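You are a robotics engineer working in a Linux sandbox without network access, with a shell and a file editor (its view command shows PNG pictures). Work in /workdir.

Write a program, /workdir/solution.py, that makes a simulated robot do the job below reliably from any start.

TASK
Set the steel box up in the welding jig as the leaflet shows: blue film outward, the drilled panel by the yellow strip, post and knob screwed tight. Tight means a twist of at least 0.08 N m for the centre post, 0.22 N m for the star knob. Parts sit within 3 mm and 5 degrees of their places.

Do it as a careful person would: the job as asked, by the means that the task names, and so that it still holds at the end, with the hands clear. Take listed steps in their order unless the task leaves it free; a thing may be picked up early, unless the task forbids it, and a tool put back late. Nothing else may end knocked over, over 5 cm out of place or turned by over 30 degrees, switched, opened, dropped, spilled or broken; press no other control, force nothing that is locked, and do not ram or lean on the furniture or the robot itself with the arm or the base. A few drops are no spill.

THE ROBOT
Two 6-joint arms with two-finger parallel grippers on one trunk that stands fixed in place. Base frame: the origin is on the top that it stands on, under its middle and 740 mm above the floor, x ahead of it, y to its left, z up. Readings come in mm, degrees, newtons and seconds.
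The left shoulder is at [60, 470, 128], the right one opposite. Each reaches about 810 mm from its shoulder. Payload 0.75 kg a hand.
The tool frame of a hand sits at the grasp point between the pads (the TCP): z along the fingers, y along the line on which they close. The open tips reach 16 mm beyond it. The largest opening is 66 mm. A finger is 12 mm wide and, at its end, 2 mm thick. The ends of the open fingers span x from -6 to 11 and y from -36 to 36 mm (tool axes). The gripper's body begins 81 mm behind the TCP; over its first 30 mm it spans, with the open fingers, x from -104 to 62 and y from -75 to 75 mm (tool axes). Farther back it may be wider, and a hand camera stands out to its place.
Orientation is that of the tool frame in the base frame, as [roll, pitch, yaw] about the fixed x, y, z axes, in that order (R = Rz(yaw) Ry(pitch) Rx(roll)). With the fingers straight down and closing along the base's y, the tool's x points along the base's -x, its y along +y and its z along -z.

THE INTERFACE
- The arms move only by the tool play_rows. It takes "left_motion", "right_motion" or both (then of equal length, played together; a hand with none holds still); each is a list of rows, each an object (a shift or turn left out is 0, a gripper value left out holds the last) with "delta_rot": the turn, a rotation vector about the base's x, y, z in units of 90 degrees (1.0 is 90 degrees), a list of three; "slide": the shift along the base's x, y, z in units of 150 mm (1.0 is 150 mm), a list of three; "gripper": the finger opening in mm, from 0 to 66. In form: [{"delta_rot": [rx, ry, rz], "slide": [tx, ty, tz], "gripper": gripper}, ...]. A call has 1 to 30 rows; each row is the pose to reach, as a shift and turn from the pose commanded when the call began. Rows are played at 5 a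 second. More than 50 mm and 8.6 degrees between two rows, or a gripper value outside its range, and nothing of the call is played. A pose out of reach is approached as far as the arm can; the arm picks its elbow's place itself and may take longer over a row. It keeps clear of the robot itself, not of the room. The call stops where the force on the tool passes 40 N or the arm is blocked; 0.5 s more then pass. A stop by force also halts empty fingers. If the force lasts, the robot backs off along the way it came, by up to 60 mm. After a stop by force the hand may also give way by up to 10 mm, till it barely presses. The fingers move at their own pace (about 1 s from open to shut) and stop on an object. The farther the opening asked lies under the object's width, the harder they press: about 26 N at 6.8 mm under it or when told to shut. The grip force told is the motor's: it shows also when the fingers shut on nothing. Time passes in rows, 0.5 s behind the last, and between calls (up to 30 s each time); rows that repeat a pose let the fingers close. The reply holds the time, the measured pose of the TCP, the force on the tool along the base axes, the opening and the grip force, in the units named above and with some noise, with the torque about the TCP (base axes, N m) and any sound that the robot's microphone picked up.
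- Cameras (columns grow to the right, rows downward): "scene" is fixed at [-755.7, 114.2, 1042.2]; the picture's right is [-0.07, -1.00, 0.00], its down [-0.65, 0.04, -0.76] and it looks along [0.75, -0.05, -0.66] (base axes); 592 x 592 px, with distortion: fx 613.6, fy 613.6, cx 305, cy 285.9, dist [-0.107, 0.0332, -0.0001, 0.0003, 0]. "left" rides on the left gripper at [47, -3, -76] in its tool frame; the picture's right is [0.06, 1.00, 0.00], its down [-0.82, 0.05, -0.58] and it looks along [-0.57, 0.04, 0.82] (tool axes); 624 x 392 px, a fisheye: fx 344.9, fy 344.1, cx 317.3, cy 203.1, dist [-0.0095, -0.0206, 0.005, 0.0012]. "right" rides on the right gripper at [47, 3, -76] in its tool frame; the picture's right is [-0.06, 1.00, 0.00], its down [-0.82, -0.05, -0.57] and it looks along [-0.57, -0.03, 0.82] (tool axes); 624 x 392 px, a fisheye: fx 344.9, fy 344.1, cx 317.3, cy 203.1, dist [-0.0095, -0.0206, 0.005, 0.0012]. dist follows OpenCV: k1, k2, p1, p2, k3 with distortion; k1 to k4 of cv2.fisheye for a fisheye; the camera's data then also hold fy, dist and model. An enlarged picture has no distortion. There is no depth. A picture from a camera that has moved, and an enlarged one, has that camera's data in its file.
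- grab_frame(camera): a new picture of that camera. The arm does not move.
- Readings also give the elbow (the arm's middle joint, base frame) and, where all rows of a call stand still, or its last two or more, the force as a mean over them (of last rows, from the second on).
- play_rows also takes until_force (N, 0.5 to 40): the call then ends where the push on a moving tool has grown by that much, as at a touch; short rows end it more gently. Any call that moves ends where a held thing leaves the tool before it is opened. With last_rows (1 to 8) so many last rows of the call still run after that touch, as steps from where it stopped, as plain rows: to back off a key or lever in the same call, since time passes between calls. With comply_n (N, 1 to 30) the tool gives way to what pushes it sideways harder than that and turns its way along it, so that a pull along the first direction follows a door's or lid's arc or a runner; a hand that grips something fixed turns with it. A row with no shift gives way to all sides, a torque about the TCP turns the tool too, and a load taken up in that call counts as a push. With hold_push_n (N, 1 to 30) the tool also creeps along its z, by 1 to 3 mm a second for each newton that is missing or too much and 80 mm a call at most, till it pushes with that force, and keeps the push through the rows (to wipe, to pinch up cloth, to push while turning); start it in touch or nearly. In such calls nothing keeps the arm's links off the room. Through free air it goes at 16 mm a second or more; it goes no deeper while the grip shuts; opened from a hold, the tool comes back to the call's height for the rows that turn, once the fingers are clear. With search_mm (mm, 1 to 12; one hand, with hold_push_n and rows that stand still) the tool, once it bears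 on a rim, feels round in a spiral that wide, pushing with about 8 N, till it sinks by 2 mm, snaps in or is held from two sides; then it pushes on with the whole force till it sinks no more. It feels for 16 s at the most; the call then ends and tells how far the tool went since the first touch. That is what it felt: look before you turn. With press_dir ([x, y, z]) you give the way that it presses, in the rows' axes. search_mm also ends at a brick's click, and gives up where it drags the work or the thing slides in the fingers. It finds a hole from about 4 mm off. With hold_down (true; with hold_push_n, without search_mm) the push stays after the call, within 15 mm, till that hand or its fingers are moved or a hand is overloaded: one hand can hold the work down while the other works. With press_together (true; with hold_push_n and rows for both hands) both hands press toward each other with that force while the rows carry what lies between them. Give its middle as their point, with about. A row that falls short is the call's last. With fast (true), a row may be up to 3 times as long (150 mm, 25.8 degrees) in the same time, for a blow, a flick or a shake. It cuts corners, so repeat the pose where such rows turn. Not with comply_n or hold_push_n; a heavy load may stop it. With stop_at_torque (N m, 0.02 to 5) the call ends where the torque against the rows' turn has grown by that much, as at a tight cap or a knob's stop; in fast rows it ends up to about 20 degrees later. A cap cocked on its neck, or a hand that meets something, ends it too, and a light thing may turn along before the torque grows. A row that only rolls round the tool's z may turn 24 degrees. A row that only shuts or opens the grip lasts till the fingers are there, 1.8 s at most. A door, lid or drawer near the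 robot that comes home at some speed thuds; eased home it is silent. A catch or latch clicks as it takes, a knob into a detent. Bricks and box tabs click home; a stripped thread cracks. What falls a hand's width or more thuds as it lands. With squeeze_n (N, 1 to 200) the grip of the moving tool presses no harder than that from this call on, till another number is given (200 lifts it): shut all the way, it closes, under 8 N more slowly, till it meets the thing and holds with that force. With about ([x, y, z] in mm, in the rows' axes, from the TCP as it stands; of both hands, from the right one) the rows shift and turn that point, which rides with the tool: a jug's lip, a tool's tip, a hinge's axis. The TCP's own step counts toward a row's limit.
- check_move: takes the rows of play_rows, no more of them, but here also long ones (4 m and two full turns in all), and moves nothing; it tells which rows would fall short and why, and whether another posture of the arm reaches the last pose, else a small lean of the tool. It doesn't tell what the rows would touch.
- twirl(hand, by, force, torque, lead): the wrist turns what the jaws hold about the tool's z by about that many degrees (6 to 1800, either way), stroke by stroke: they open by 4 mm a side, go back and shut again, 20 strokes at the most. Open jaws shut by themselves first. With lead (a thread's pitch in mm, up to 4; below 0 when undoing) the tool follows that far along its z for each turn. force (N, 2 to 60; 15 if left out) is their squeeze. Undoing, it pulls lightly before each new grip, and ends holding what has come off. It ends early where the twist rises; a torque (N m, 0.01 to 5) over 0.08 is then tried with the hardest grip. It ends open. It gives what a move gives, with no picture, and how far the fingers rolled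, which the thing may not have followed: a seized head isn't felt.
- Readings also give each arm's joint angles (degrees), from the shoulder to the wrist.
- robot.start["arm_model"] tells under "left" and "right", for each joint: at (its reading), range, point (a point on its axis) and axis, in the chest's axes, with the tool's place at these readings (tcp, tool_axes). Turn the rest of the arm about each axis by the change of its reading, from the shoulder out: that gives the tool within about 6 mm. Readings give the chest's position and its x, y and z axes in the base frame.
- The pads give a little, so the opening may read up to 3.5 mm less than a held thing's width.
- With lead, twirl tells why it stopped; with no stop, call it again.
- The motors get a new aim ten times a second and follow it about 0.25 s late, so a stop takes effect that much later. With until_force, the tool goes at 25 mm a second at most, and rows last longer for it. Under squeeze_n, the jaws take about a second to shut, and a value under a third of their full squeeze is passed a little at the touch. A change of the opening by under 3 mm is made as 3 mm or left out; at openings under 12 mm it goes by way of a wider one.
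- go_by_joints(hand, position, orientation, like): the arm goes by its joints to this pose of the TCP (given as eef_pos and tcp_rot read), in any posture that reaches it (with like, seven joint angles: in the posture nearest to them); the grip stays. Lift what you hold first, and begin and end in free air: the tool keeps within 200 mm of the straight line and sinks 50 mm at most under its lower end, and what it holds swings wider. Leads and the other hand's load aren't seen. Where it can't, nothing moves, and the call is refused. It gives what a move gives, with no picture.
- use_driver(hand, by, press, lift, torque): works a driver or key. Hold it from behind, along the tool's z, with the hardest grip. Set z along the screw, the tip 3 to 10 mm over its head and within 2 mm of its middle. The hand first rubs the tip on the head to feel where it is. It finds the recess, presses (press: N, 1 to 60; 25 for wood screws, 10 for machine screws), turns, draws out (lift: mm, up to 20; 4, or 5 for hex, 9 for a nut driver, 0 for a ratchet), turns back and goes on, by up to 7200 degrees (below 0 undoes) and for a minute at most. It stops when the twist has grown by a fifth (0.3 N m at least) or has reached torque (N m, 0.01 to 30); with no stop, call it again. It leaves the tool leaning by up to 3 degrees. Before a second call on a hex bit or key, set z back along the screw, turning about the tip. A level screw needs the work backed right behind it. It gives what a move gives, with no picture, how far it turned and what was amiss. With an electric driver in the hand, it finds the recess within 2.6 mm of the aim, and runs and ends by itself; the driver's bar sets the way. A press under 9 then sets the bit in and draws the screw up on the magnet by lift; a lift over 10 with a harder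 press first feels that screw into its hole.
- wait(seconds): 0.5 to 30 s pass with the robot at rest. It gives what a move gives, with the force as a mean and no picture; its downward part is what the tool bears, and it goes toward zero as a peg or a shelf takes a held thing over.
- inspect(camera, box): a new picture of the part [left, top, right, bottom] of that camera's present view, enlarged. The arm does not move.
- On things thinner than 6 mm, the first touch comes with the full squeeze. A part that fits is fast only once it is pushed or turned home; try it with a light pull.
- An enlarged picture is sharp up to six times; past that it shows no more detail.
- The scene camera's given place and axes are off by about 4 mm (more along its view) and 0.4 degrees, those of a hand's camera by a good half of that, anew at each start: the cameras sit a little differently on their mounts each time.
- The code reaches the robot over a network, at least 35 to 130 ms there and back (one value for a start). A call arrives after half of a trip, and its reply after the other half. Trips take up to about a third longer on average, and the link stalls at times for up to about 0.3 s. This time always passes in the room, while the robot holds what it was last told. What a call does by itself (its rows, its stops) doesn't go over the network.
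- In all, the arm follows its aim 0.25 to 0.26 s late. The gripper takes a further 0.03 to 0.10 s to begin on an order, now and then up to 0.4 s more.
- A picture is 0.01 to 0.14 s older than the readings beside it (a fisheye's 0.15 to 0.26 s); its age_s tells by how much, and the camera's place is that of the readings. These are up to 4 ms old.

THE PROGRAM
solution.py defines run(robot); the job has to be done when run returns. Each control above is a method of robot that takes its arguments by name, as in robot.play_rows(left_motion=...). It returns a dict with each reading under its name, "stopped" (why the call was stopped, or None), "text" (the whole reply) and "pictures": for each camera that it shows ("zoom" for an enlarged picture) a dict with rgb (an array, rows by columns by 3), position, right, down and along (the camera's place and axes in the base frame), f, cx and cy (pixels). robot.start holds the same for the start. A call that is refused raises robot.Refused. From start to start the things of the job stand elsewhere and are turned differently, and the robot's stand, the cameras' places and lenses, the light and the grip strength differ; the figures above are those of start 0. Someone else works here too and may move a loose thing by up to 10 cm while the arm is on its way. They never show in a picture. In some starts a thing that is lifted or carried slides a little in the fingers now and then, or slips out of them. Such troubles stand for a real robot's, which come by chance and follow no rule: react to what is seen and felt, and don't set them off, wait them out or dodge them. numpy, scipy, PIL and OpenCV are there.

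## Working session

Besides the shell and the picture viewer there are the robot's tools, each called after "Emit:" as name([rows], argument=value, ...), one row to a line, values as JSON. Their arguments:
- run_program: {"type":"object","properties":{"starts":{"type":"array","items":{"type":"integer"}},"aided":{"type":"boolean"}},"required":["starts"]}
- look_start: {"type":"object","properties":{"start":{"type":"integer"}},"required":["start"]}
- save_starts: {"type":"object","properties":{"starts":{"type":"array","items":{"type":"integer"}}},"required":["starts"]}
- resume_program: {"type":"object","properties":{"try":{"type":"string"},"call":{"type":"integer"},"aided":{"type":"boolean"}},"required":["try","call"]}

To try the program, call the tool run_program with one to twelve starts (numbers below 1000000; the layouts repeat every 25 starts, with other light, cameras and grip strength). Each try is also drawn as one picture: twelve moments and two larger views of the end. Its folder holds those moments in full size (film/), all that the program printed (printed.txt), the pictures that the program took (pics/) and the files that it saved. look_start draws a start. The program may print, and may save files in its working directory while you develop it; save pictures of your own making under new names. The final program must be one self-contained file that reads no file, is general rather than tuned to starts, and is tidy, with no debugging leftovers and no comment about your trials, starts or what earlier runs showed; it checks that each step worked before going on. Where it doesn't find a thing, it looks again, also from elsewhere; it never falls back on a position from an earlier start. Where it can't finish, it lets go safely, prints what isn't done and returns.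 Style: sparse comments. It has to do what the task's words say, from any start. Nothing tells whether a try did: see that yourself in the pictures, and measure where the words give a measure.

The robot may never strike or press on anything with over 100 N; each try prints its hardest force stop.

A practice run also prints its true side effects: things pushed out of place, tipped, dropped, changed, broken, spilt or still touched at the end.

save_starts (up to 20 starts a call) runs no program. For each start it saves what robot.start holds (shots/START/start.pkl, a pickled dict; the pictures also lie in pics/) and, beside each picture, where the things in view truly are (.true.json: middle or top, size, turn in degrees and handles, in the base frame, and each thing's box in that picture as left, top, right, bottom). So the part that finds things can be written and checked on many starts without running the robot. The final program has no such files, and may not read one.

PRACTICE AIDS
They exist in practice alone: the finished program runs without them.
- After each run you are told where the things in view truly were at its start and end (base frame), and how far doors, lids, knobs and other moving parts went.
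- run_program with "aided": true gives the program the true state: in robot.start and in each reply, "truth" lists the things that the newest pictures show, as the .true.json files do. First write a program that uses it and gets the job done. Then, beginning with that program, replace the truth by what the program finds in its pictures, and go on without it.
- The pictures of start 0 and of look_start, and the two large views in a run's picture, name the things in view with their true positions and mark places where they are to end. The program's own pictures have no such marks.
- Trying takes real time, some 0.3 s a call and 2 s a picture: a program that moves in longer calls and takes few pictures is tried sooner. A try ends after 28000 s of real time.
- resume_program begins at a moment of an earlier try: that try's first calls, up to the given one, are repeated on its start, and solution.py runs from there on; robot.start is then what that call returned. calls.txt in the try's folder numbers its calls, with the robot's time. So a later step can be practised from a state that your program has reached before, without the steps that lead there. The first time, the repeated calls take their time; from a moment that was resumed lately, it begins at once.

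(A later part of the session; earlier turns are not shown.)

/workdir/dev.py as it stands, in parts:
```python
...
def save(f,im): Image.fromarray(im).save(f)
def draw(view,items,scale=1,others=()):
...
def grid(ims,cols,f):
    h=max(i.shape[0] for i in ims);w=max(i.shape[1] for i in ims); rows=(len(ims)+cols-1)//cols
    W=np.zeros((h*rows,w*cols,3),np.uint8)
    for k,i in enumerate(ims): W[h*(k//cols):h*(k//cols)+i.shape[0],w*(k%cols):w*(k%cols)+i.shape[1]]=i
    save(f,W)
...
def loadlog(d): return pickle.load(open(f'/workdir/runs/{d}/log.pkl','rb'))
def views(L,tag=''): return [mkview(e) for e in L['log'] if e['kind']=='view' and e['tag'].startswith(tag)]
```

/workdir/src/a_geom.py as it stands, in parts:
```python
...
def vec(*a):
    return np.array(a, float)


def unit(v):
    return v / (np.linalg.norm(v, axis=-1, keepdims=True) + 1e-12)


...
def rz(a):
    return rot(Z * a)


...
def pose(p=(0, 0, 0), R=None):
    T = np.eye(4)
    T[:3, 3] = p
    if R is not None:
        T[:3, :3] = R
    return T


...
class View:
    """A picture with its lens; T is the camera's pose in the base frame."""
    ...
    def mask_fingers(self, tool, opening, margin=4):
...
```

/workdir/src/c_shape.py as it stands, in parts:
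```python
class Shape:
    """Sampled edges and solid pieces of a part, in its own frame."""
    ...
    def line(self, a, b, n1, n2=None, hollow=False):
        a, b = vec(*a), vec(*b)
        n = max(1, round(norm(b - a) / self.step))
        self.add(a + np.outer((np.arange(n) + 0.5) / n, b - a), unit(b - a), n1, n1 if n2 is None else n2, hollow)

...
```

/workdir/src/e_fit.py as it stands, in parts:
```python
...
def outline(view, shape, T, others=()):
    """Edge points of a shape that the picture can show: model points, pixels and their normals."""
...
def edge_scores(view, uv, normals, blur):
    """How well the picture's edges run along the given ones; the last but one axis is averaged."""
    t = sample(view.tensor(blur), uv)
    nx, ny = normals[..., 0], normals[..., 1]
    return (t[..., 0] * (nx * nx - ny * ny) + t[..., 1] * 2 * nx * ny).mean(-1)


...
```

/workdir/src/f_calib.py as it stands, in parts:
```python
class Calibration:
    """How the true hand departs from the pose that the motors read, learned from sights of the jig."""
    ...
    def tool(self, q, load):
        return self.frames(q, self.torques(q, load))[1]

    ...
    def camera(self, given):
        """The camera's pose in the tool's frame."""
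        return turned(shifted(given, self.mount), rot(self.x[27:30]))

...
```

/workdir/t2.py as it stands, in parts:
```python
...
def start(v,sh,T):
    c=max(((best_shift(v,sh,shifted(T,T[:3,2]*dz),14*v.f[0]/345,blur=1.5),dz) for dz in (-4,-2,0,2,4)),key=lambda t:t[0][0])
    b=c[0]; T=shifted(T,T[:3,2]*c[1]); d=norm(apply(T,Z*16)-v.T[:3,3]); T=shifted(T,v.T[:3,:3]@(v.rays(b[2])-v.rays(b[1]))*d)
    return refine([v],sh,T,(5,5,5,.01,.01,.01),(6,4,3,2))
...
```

```bash
cd /workdir && cat src/j_job.py src/z_dev.py dev.py build.py exp_lib.py exp1.py t3.py
```

```text
def aimed(point, distance, R, given):
    """The tool's pose with these axes at which a point shows clear of the fingers."""
    sight = R @ rot(Y * -15) @ Z
    return pose(point - distance * sight - R @ given[:3, 3], R)


class Cell:
    """The arm with its knowledge of the table."""

    HIGH = 305.0

    def __init__(self, robot):
        self.robot = robot
        self.arm = Arm(robot, "left")
        self.world = World(self.arm)
        self.jig = Thing("jig", make_jig())
        self.world.things.append(self.jig)
        self.held, self.in_hand = None, None

    def balls(self, opening=None):
        return hand_points(self.arm.opening if opening is None else opening)

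    def go(self, T, grip=None):
        arm = self.arm
        way = route(arm, self.world.obstacles(self.held), arm.q, arm.joints(T), self.balls(grip))
        if way is None:
            raise Trouble("no free way")
        arm.sweep(way, grip)

    def park_other_arm(self):
        other = Arm(self.robot, "right")
        if abs(other.q[0]) > 20:
            w = (other.read[:3, 3] - other.shoulder) * (1, 1, 0)
            q = backward(shifted(other.read, unit(w) * min(0, 380 - norm(w)) + Z * (330 - other.read[2, 3])),
                         other.shoulder)
            other.sweep([q, q * (0, 1, 1, 1, 1, 0)])

    def overhead(self, point, yaw, lean=0.0, toward=0.0):
        """Look at a point of the table from above everything; None where the arm cannot."""
        arm = self.arm
        R = downward(yaw, lean, toward)
        T = aimed(point, 0, R, arm.lens.given)
        sight = R @ rot(Y * -15) @ Z
        T = shifted(T, sight * (self.HIGH + 0.4 * lean - T[2, 3]) / sight[2])
        q = arm.model.joints(T, 0)
        if slack(q) < 3 or self.world.obstacles().around(T, self.balls()) < 35:
            return None
        self.go(T)
        return arm.look()

    def sight_jig(self, view, reach):
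        """Fit the jig in a picture and learn from it how the hand truly stands."""
        arm, jig = self.arm, self.jig
        others = self.world.screens(jig)
        starts = [jig.T]
        if reach > 6:
            tries = []
            for yaw in np.arange(-(reach // 12), reach // 12 + 1) * 2.0:
                T = turned(jig.T, rz(yaw))
                score, start, end = best_shift(view, jig.shape, T, reach, others, 2.7)
                tries.append((score, swing(view, T, start, end)))
            starts = [T for _, T in sorted(tries, key=lambda t: -t[0])[:2]]
        fit = best(refine([view], jig.shape, T, LOOSE, (6, 6, 4, 3, 2) if reach > 6 else (reach, 3, 2), others)
                   for T in starts)
        if fit.share < 0.68 or fit.count < 150:
            return None
        arm.model.learn(view.q, arm.load, view, fit)
        jig.T = arm.model.jig()
        return fit

    def get_bearings(self):
        arm = self.arm
        self.park_other_arm()
        arm.look()
        arm.sweep([arm.joints(raised(arm.T, self.HIGH, arm.shoulder))], 66)
        fit = find_jig(View(self.robot.grab_frame(camera="scene")["pictures"]["scene"]), self.jig.shape)
        self.jig.T = arm.model.origin = pose(fit.T[:3, 3] * (1, 1, 0), rz(heading(fit.T[:3, 0])))
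        centre = self.jig.T[:3, 3]
        out = heading(centre - arm.shoulder)
        views = []
        for k, (yaw, lean, toward) in enumerate(((0, 0, 0), (80, 0, 0), (160, 15, 0), (90, 20, 90), (0, 20, -60),
                                                 (-80, 15, 0), (-160, 0, 0), (-90, 20, -90), (0, 20, 0))):
            view = self.overhead(centre, out + yaw, lean, out + toward)
            if view is None:
                print('skip', k)
                continue
            if not views:
                arm.grip(35)
                close = arm.look(apply(arm.T, Z * 16), 40)
                tips = find_fingertips(close, arm.opening)
                arm.model.mount -= deviation(tips.T, close.tool)[:3]
                print('tips', tips.share, arm.model.mount)
                arm.grip(66)
                view = arm.look()
            views.append(view)
            fit = self.sight_jig(view, 60 if len(arm.model.sights) < 3 else 24)
            print('jig', k, fit and (round(fit.share, 2), fit.count, deviation(fit.T, self.jig.T).round(2)))
        return views


import pickle, time, traceback
LOG = []
np.set_printoptions(precision=2, suppress=True, linewidth=200)
_look, _note = Arm.look, Arm.note
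TAG = ['']
def _look2(self, *a, **k):
    v = _look(self, *a, **k)
    LOG.append(dict(kind='view', tag=TAG[0], rgb=cv2.imencode('.png', v.rgb)[1], T=v.T, f=v.f, c=v.c, dist=v.dist, fisheye=v.fisheye, q=v.q, tool=v.tool,
                    given=v.given, opening=self.opening, t=self.reply['t'], load=self.load))
    return v
def _note2(self, r):
    _note(self, r)
    if self.side == 'left':
        LOG.append(dict(kind='move', tag=TAG[0], t=r['t'], q=self.q, goal=getattr(self, 'goal', None), way=getattr(self, 'way', None), bias=getattr(self, 'bias', None),
                        T=self.T, F=r.get('left_mean force', r['left_force']), M=r['left_moment'], opening=self.opening, grip=r['left_grip_force'], stopped=r['stopped'], text=r['text']))
Arm.look, Arm.note = _look2, _note2
def dump(**k):
    pickle.dump(dict(log=LOG, **k), open('log.pkl', 'wb'))
import glob,json,pickle,sys,os
from PIL import Image
for _f in sorted(glob.glob('/workdir/src/[a-y]_*.py')): exec(compile(open(_f).read(),_f,'exec'))
np.set_printoptions(precision=2,suppress=True,linewidth=200)
def loadpic(f):
    d=json.load(open(f.replace('.png','.json'))); d['rgb']=np.array(Image.open(f).convert('RGB')); return d
def save(f,im): Image.fromarray(im).save(f)
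def draw(view,items,scale=1,others=()):
    im=cv2.resize(view.rgb,None,fx=scale,fy=scale,interpolation=cv2.INTER_CUBIC)
    cs,_=cv2.findContours((~view.free).astype(np.uint8),cv2.RETR_LIST,cv2.CHAIN_APPROX_SIMPLE)
    cv2.drawContours(im,[(c*scale).astype(np.int32) for c in cs],-1,(0,120,255),1)
    for it in items:
        sh,T=it[:2]; col=it[2] if len(it)>2 else (0,255,0)
        _,uv,n=outline(view,sh,T,others)
        for u in uv:
            x,y=np.round((u+0.5)*scale-0.5).astype(int); im[max(y,0):y+1+(scale>1),max(x,0):x+1+(scale>1)]=col
    return im
def grid(ims,cols,f):
    h=max(i.shape[0] for i in ims);w=max(i.shape[1] for i in ims); rows=(len(ims)+cols-1)//cols
    W=np.zeros((h*rows,w*cols,3),np.uint8)
    for k,i in enumerate(ims): W[h*(k//cols):h*(k//cols)+i.shape[0],w*(k%cols):w*(k%cols)+i.shape[1]]=i
    save(f,W)
def bundle(build,p,obs,free,iters=4,reach=2.5,sigma=(20,20,20,5,5,5),damp=2.0):
    p=dict(p)
    for it in range(iters):
        sh=build(p); alt=[build({**p,k:p[k]+1e-3}) for k in free]
        H=np.eye(len(free))*damp; g=np.zeros(len(free)); shares=[]
        for o in obs:
            v,T=o[:2]; oth=o[2] if len(o)>2 else ()
            f=refine([v],sh,T,sigma,(3,2),oth); T=o[1]=f.T; shares.append(f.share)
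            P,uv,n=outline(v,sh,T,oth)
            if len(P)<10: continue
            off,st=edge_offsets(v,uv,n,reach)
            w=np.clip((st-v.grain)/(3*v.grain),0,1)*np.maximum(1-(off/(reach*1.1))**2,0)**2; k=w.argmax(1); i=np.arange(len(P)); w=w[i,k]; off=off[i,k]
            sl=np.stack([((v.project(apply(T,P+0.05*e))-uv)*n).sum(1)/0.05 for e in np.eye(3)],1); Jp=np.hstack([sl,np.cross(P,sl)*np.pi/180])
            cols=[]
            for a in alt:
                P2,uv2,_=outline(v,a,T,oth)
                if len(P2)!=len(P) or np.abs(P2-P).max()>0.05:
                    j=((P[:,None]-P2[None])**2).sum(2).argmin(1); ok=np.abs(P2[j]-P).max(1)<0.05
                    cols.append(((uv2[j]-uv)*n).sum(1)/1e-3*ok)
                else: cols.append(((uv2-uv)*n).sum(1)/1e-3)
            Jk=np.stack(cols,1); A=Jp.T@(Jp*w[:,None])+np.diag(1/np.square(sigma)); B=Jp.T@(Jk*w[:,None]); Ai=np.linalg.inv(A)
            H+=Jk.T@(Jk*w[:,None])-B.T@Ai@B; g+=Jk.T@(w*off)-B.T@Ai@(Jp.T@(w*off))
        d=np.linalg.solve(H,g)
        for k,x in zip(free,d): p[k]+=x
        print(it,round(np.mean(shares),3),{k:round(float(p[k]),2) for k in free})
    return p
def qof(r,side='left'):
    j=r[side+'_joint angles']; g=-1 if side=='left' else 1
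    return vec(g*j[0],j[1]+CRANK,j[3]-CRANK,g*j[4],j[5],g*j[6])
def mkview(e):
    T=e['T']; v=View(dict(rgb=cv2.imdecode(e['rgb'],1),position=T[:3,3],right=T[:3,0],down=T[:3,1],along=T[:3,2],f=e['f'][0],fy=e['f'][1],cx=e['c'][0],cy=e['c'][1],dist=e['dist'],model='fisheye' if e['fisheye'] else ''))
    v.q,v.tool,v.given,v.opening,v.tag,v.t,v.e=e['q'],e['tool'],e['given'],e['opening'],e['tag'],e['t'],e; v.mask_fingers(v.tool,v.opening); return v
def loadlog(d): return pickle.load(open(f'/workdir/runs/{d}/log.pkl','rb'))
def views(L,tag=''): return [mkview(e) for e in L['log'] if e['kind']=='view' and e['tag'].startswith(tag)]
import sys,glob
fs=sorted(glob.glob('/workdir/src/[a-y]_*.py'))
if len(sys.argv)>1: fs+=['/workdir/src/z_dev.py']+[f for f in sys.argv[1:] if f!='dev']
open('/workdir/solution.py','w').write(''.join(open(f).read() for f in fs))
compile(open('/workdir/solution.py').read(),'solution.py','exec')

def truth_world(c, robot):
    TR = {}
    def collect(r):
        for t in r.get('truth', []): TR[(t['name'], tuple(np.round(np.array(t['centre']) / 10)))] = t
    collect(robot.start); collect(robot.grab_frame(camera='scene'))
    return TR, collect
def fill_world(c, TR):
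    shapes = {'slotted block': make_block(), 'centre post': make_post(), 'purge ring': make_disc(21, 9, 14), 'thrust washer': make_disc(15, 5, 10), 'star knob': make_disc(21, 5, 28),
              'top cover': make_cover(), 'short side panel': make_panel(50), 'long side panel': make_panel(75), 'drilled side panel': make_panel(75), 'panel rack': make_slab(90, 40, 28),
              'peg board': make_slab(100, 32, 12), 'leaflet': make_slab(210, 60, 265)}
    for t in TR.values():
        th = Thing(t['name'], shapes[t['name']], pose((*t['centre'][:2], t['foot_top_z'][0]), rz(t['yaw']))); th.t = t
        c.world.things.append(th)

def run(robot):
    c = Cell(robot); arm = c.arm; TR = {}
    try:
        TR, collect = truth_world(c, robot)
        TAG[0] = 'calib'; c.get_bearings()
        print(arm.model.x.round(2), c.jig.T[:3, 3])
        out = heading(c.jig.T[:3, 3] - arm.shoulder)
        TAG[0] = 'survey'
        for az, r, lean in ((15, 400, 0), (15, 600, 25), (-15, 620, 28), (-12, 430, 0), (-70, 330, 0), (-72, 520, 15), (-95, 330, 0), (-95, 170, -15)):
            v = c.overhead(arm.shoulder * (1, 1, 0) + rz(az) @ X * r, az, lean, az)
            if v is None: print('no survey', az, r); continue
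            collect(robot.grab_frame(camera='left'))
            f = c.sight_jig(v, 6); print('sv', az, r, f and (round(f.share, 2), f.count, deviation(f.T, c.jig.T).round(2)))
        fill_world(c, TR)
        seen = set()
        for th in sorted(c.world.things[1:], key=lambda t: heading(t.T[:3, 3] - arm.shoulder)):
            if th.kind in ('leaflet',) or (th.kind in seen and th.kind != 'slotted block'): continue
            seen.add(th.kind)
            p = vec(*th.t['centre']); az = heading(p - arm.shoulder); size = max(th.t['size']) * 0.62; n = 0
            for yaw, lean in ((0, 0), (100, 0), (0, 25), (180, 30), (0, 45), (-60, 25), (180, 45), (0, 55)):
                T = aimed(p, 135 + size * .7, downward(az + yaw, lean, az), arm.lens.given)
                q = arm.model.joints(T, 0); ob = c.world.obstacles()
                if slack(q) < 3 or ob.around(T, c.balls()) < 18 or ob.around_arm(q, arm.shoulder) < 15: continue
                try: c.go(T)
                except Trouble as e: print(th.kind, e); continue
                TAG[0] = 'close ' + th.kind + ' %d %d' % tuple(p[:2])
                arm.settle(T); arm.look(); arm.look(p, size * 1.15); n += 1
                if n == (1 if th.kind in ('slotted block', 'peg board', 'long side panel') else 3): break
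            if not n: print('unseen', th.kind)
    except Exception: traceback.print_exc(file=__import__('sys').stdout)
    dump(truth=list(TR.values()), x=arm.model.x, mount=arm.model.mount, jig=c.jig.T)
from dev import *
import time
jig=make_jig(); ims=[]; lf=make_leaflet()
for s in range(20):
    st=pickle.load(open(f'shots/{s}/start.pkl','rb')); v=View(st['pictures']['scene']); t=time.time()
    j=find_jig(v,jig); v.T[2,3]-=j.T[2,3]
    f=find_leaflet([v],lf,j.T[:3,3]*(1,1,0)); tr=[t for t in json.load(open(f'shots/{s}/pics/000_scene.true.json'))['things'] if t['name']=='leaflet']
    print(s,f.T[:3,3].round(),round(heading(f.T[:3,0]),1),round(f.share,2),f.count,round(time.time()-t,1),tr and (tr[0]['centre'],tr[0]['yaw']))
    c=np.clip(v.project(f.T[:3,3]+Z*100).astype(int),130,462); ims.append(draw(v,[(lf,f.T,(255,0,0))],2)[2*c[1]-260:2*c[1]+260,2*c[0]-260:2*c[0]+260][::1,::1])
grid([cv2.resize(i,None,fx=.65,fy=.65,interpolation=cv2.INTER_AREA) for i in ims[:15]],5,'/tmp/a.png')
```

View /workdir/start0/pics/000_scene.png

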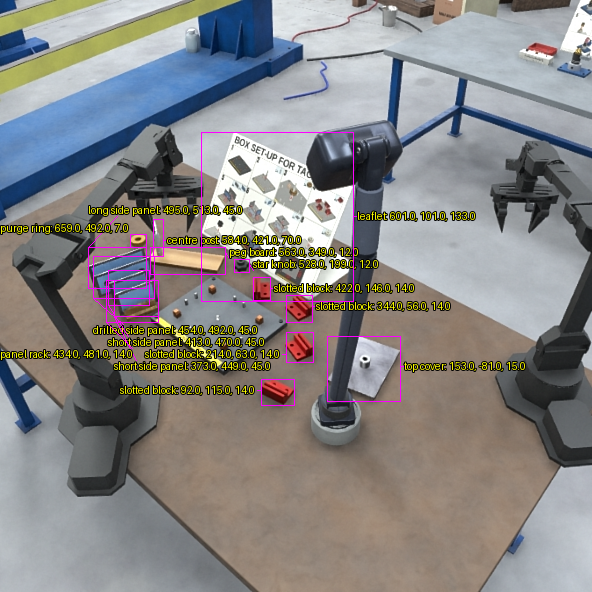

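```bash
cd /workdir && ls runs runs/007* | head -60 && python3 - <<'E'
import json
for s in (0,1,5):
    d=json.load(open(f'shots/{s}/pics/000_scene.true.json'))
    for t in d['things']:
        if s==0 or t['name']=='leaflet': print(s,{k:v for k,v in t.items() if k not in('box',)})
E
```

```text
runs:
002_start0
003_start1
004_start1
005_start1
005_start2
005_start5
005_start7
006_start0
006_start9
007_start0
007_start1
007_start4
008_start0
009_start5

runs/007_start0:
calls.txt
film
film.png
log.pkl
pics
printed.txt
solution.py

runs/007_start1:
calls.txt
film
film.png
log.pkl
pics
printed.txt
solution.py

runs/007_start4:
calls.txt
film
film.png
log.pkl
pics
printed.txt
solution.py
0 {'name': 'slotted block', 'centre': [422.0, 146.0, 14.0], 'size': [56.0, 41.0, 28.0], 'yaw': -1.0, 'tilt': 0, 'foot_top_z': [0.0, 28.0]}
0 {'name': 'drilled side panel', 'centre': [454.0, 492.0, 45.0], 'size': [150.0, 2.0, 70.0], 'yaw': -62.0, 'tilt': 0, 'foot_top_z': [10.0, 80.0]}
0 {'name': 'slotted block', 'centre': [344.0, 56.0, 14.0], 'size': [56.0, 41.0, 28.0], 'yaw': -148.0, 'tilt': 0, 'foot_top_z': [0.0, 28.0]}
0 {'name': 'short side panel', 'centre': [413.0, 470.0, 45.0], 'size': [100.0, 2.0, 70.0], 'yaw': -62.0, 'tilt': 0, 'foot_top_z': [10.0, 80.0]}
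0 {'name': 'slotted block', 'centre': [92.0, 115.0, 14.0], 'size': [56.0, 41.0, 28.0], 'yaw': 55.0, 'tilt': 0, 'foot_top_z': [0.0, 28.0]}
0 {'name': 'long side panel', 'centre': [495.0, 513.0, 45.0], 'size': [150.0, 2.0, 70.0], 'yaw': -62.0, 'tilt': 0, 'foot_top_z': [10.0, 80.0]}
0 {'name': 'slotted block', 'centre': [214.0, 63.0, 14.0], 'size': [56.0, 41.0, 28.0], 'yaw': -154.0, 'tilt': 0, 'foot_top_z': [0.0, 28.0]}
0 {'name': 'short side panel', 'centre': [373.0, 449.0, 45.0], 'size': [100.0, 2.0, 70.0], 'yaw': -62.0, 'tilt': 0, 'foot_top_z': [10.0, 80.0]}
0 {'name': 'purge ring', 'centre': [659.0, 492.0, 7.0], 'size': [42.0, 42.0, 14.0], 'yaw': 42.0, 'tilt': 0, 'foot_top_z': [0.0, 14.0]}
0 {'name': 'top cover', 'centre': [153.0, -81.0, 15.0], 'size': [154.0, 111.0, 30.0], 'yaw': -31.0, 'tilt': 0, 'foot_top_z': [0.0, 30.0]}
0 {'name': 'thrust washer', 'centre': [778.0, 344.0, 5.0], 'size': [30.0, 30.0, 10.0], 'yaw': 162.0, 'tilt': 0, 'foot_top_z': [0.0, 10.0]}
0 {'name': 'centre post', 'centre': [584.0, 421.0, 70.0], 'size': [16.0, 16.0, 116.0], 'yaw': -106.0, 'tilt': 0, 'foot_top_z': [12.0, 129.0]}
0 {'name': 'star knob', 'centre': [528.0, 199.0, 12.0], 'size': [40.0, 36.0, 24.0], 'yaw': 160.0, 'tilt': 180, 'foot_top_z': [0.0, 24.0]}
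0 {'name': 'panel rack', 'centre': [434.0, 481.0, 14.0], 'size': [180.0, 80.0, 28.0], 'yaw': -152.0, 'tilt': 0, 'foot_top_z': [0.0, 28.0]}
0 {'name': 'peg board', 'centre': [563.0, 349.0, 12.0], 'size': [200.0, 64.0, 23.0], 'yaw': -106.0, 'tilt': 0, 'foot_top_z': [0.0, 23.0]}
0 {'name': 'leaflet', 'centre': [601.0, 101.0, 133.0], 'size': [420.0, 193.0, 265.0], 'yaw': -137.0, 'tilt': 0, 'foot_top_z': [0.0, 265.0]}
```

```bash
cd /workdir && cat > t6.py <<'E'
from dev import *
L=loadlog('007_start0'); vs=views(L,'calib')+views(L,'survey')
print(len(vs))
grid([v.rgb if v.w==624 else cv2.resize(v.rgb,(392,392)) for v in vs[:18]],4,'/tmp/a.png')
im=cv2.resize(np.array(Image.open('/tmp/a.png')),None,fx=.7,fy=.7,interpolation=cv2.INTER_AREA); save('/tmp/a.png',im)
E
python3 t6.py
```

```text
20
```

View /tmp/a.png

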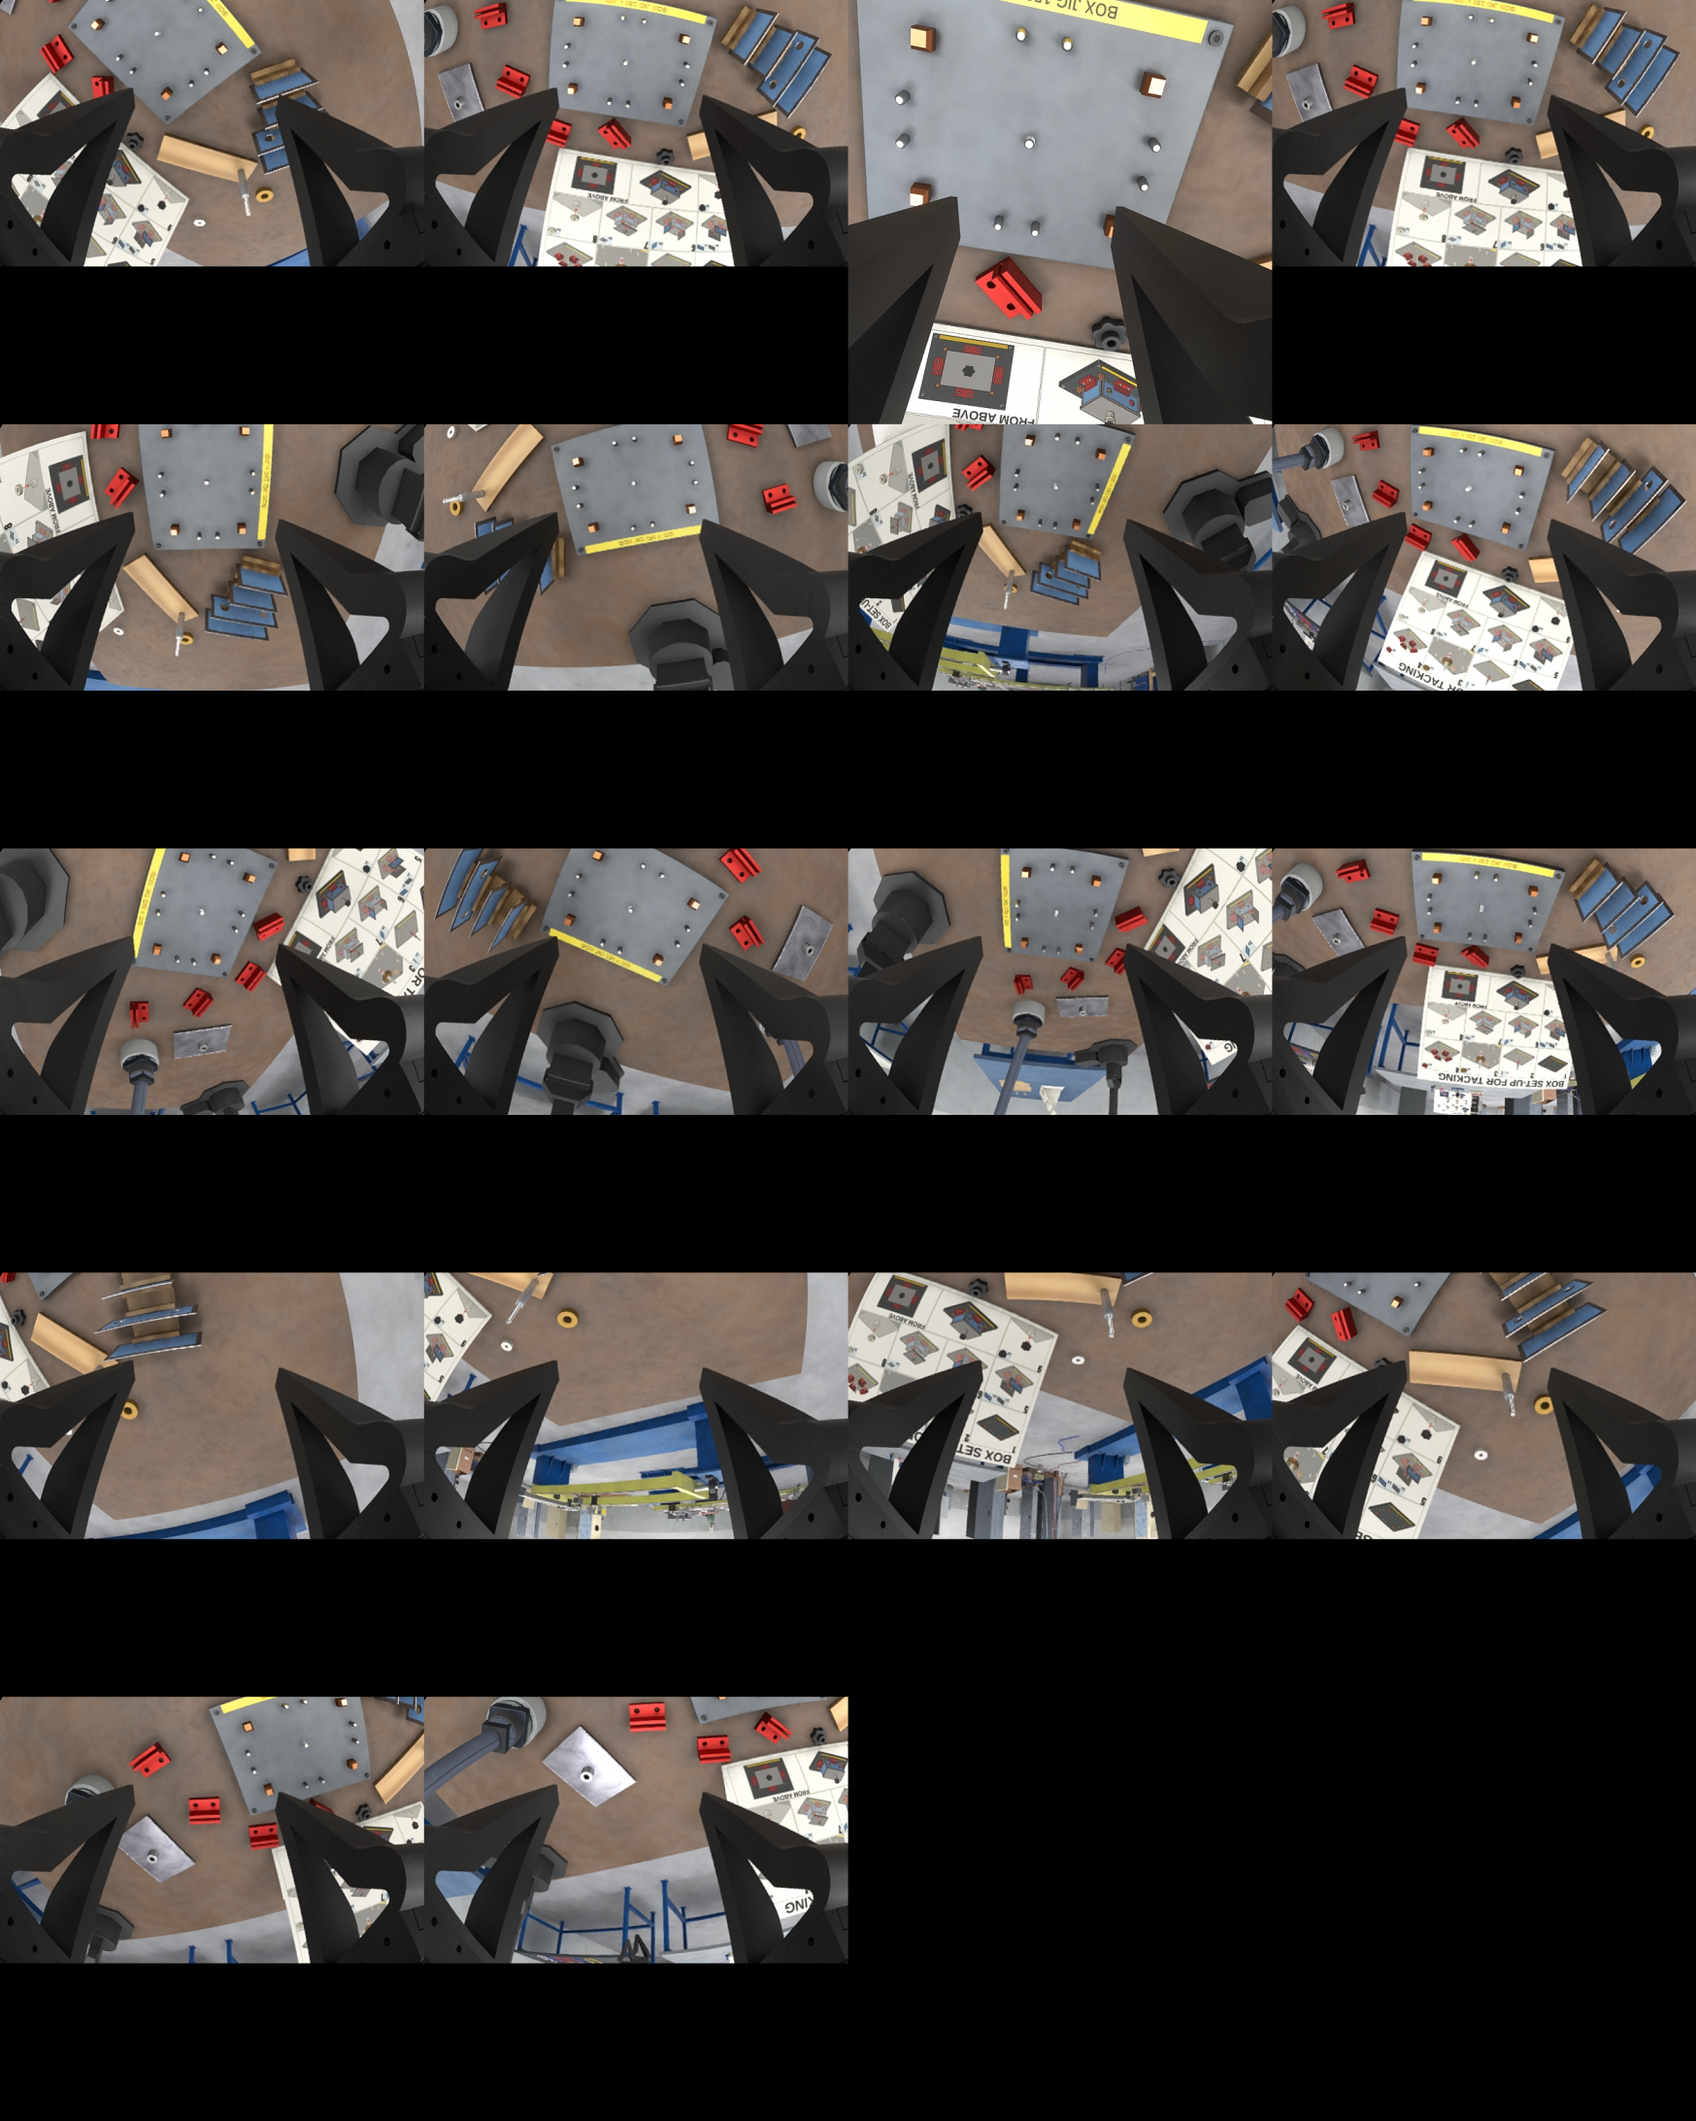

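```bash
cd /workdir && cat >> dev.py <<'E'
def recal(L,vs):
    m=Calibration(vec(60,470,128)); m.x=L['x']; m.mount=L['mount']
    for v in vs:
        v.tool=m.tool(v.q,v.e['load']); v.T=v.tool@m.camera(v.given); v.mask_fingers(v.tool,v.opening)
    return vs
E
cat > t6.py <<'E'
from dev import *
L=loadlog('007_start0'); vs=recal(L,views(L,'calib')+views(L,'survey')); vs=[v for v in vs[:18] if v.w==624 and v.h==392]
st=pickle.load(open(f'shots/0/start.pkl','rb')); sc=View(st['pictures']['scene'])
T=pose((601,101,0),rz(-137))
def mk(yb,yt,zt,h=210):
    s=Shape(8.0); P=[(-h,yb,1),(h,yb,1),(h,yt,zt),(-h,yt,zt)]
    for a,b in zip(P,P[1:]+P[:1]): s.line(a,b,unit(vec(0,-1,0.6)))
    return s
res=[]
for yt in range(-60,100,6):
  for zt in (250,255,260,265):
    s=mk(-96.5,yt,zt); tot=0;n=0
    for v in vs:
        P,uv,nn=outline(v,s,T)
        if len(P)>5: tot+=edge_scores(v,uv,nn,1.8)*len(P); n+=len(P)
    res.append((tot/n,yt,zt))
res.sort(reverse=True); print(res[:6])
_,yt,zt=res[0]
grid([draw(v,[(mk(-96.5,yt,zt),T,(255,0,0))]) for v in (vs[6],vs[10],vs[13],vs[14])],2,'/tmp/a.png')
E
python3 t6.py
```

```text
[(np.float64(0.5635112592930616), 48, 260), (np.float64(0.5626381803515719), 54, 260), (np.float64(0.5549895575761501), 48, 265), (np.float64(0.5548634782307907), 42, 265), (np.float64(0.5546497934996696), 42, 260), (np.float64(0.5501974200096317), 60, 260)]
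```

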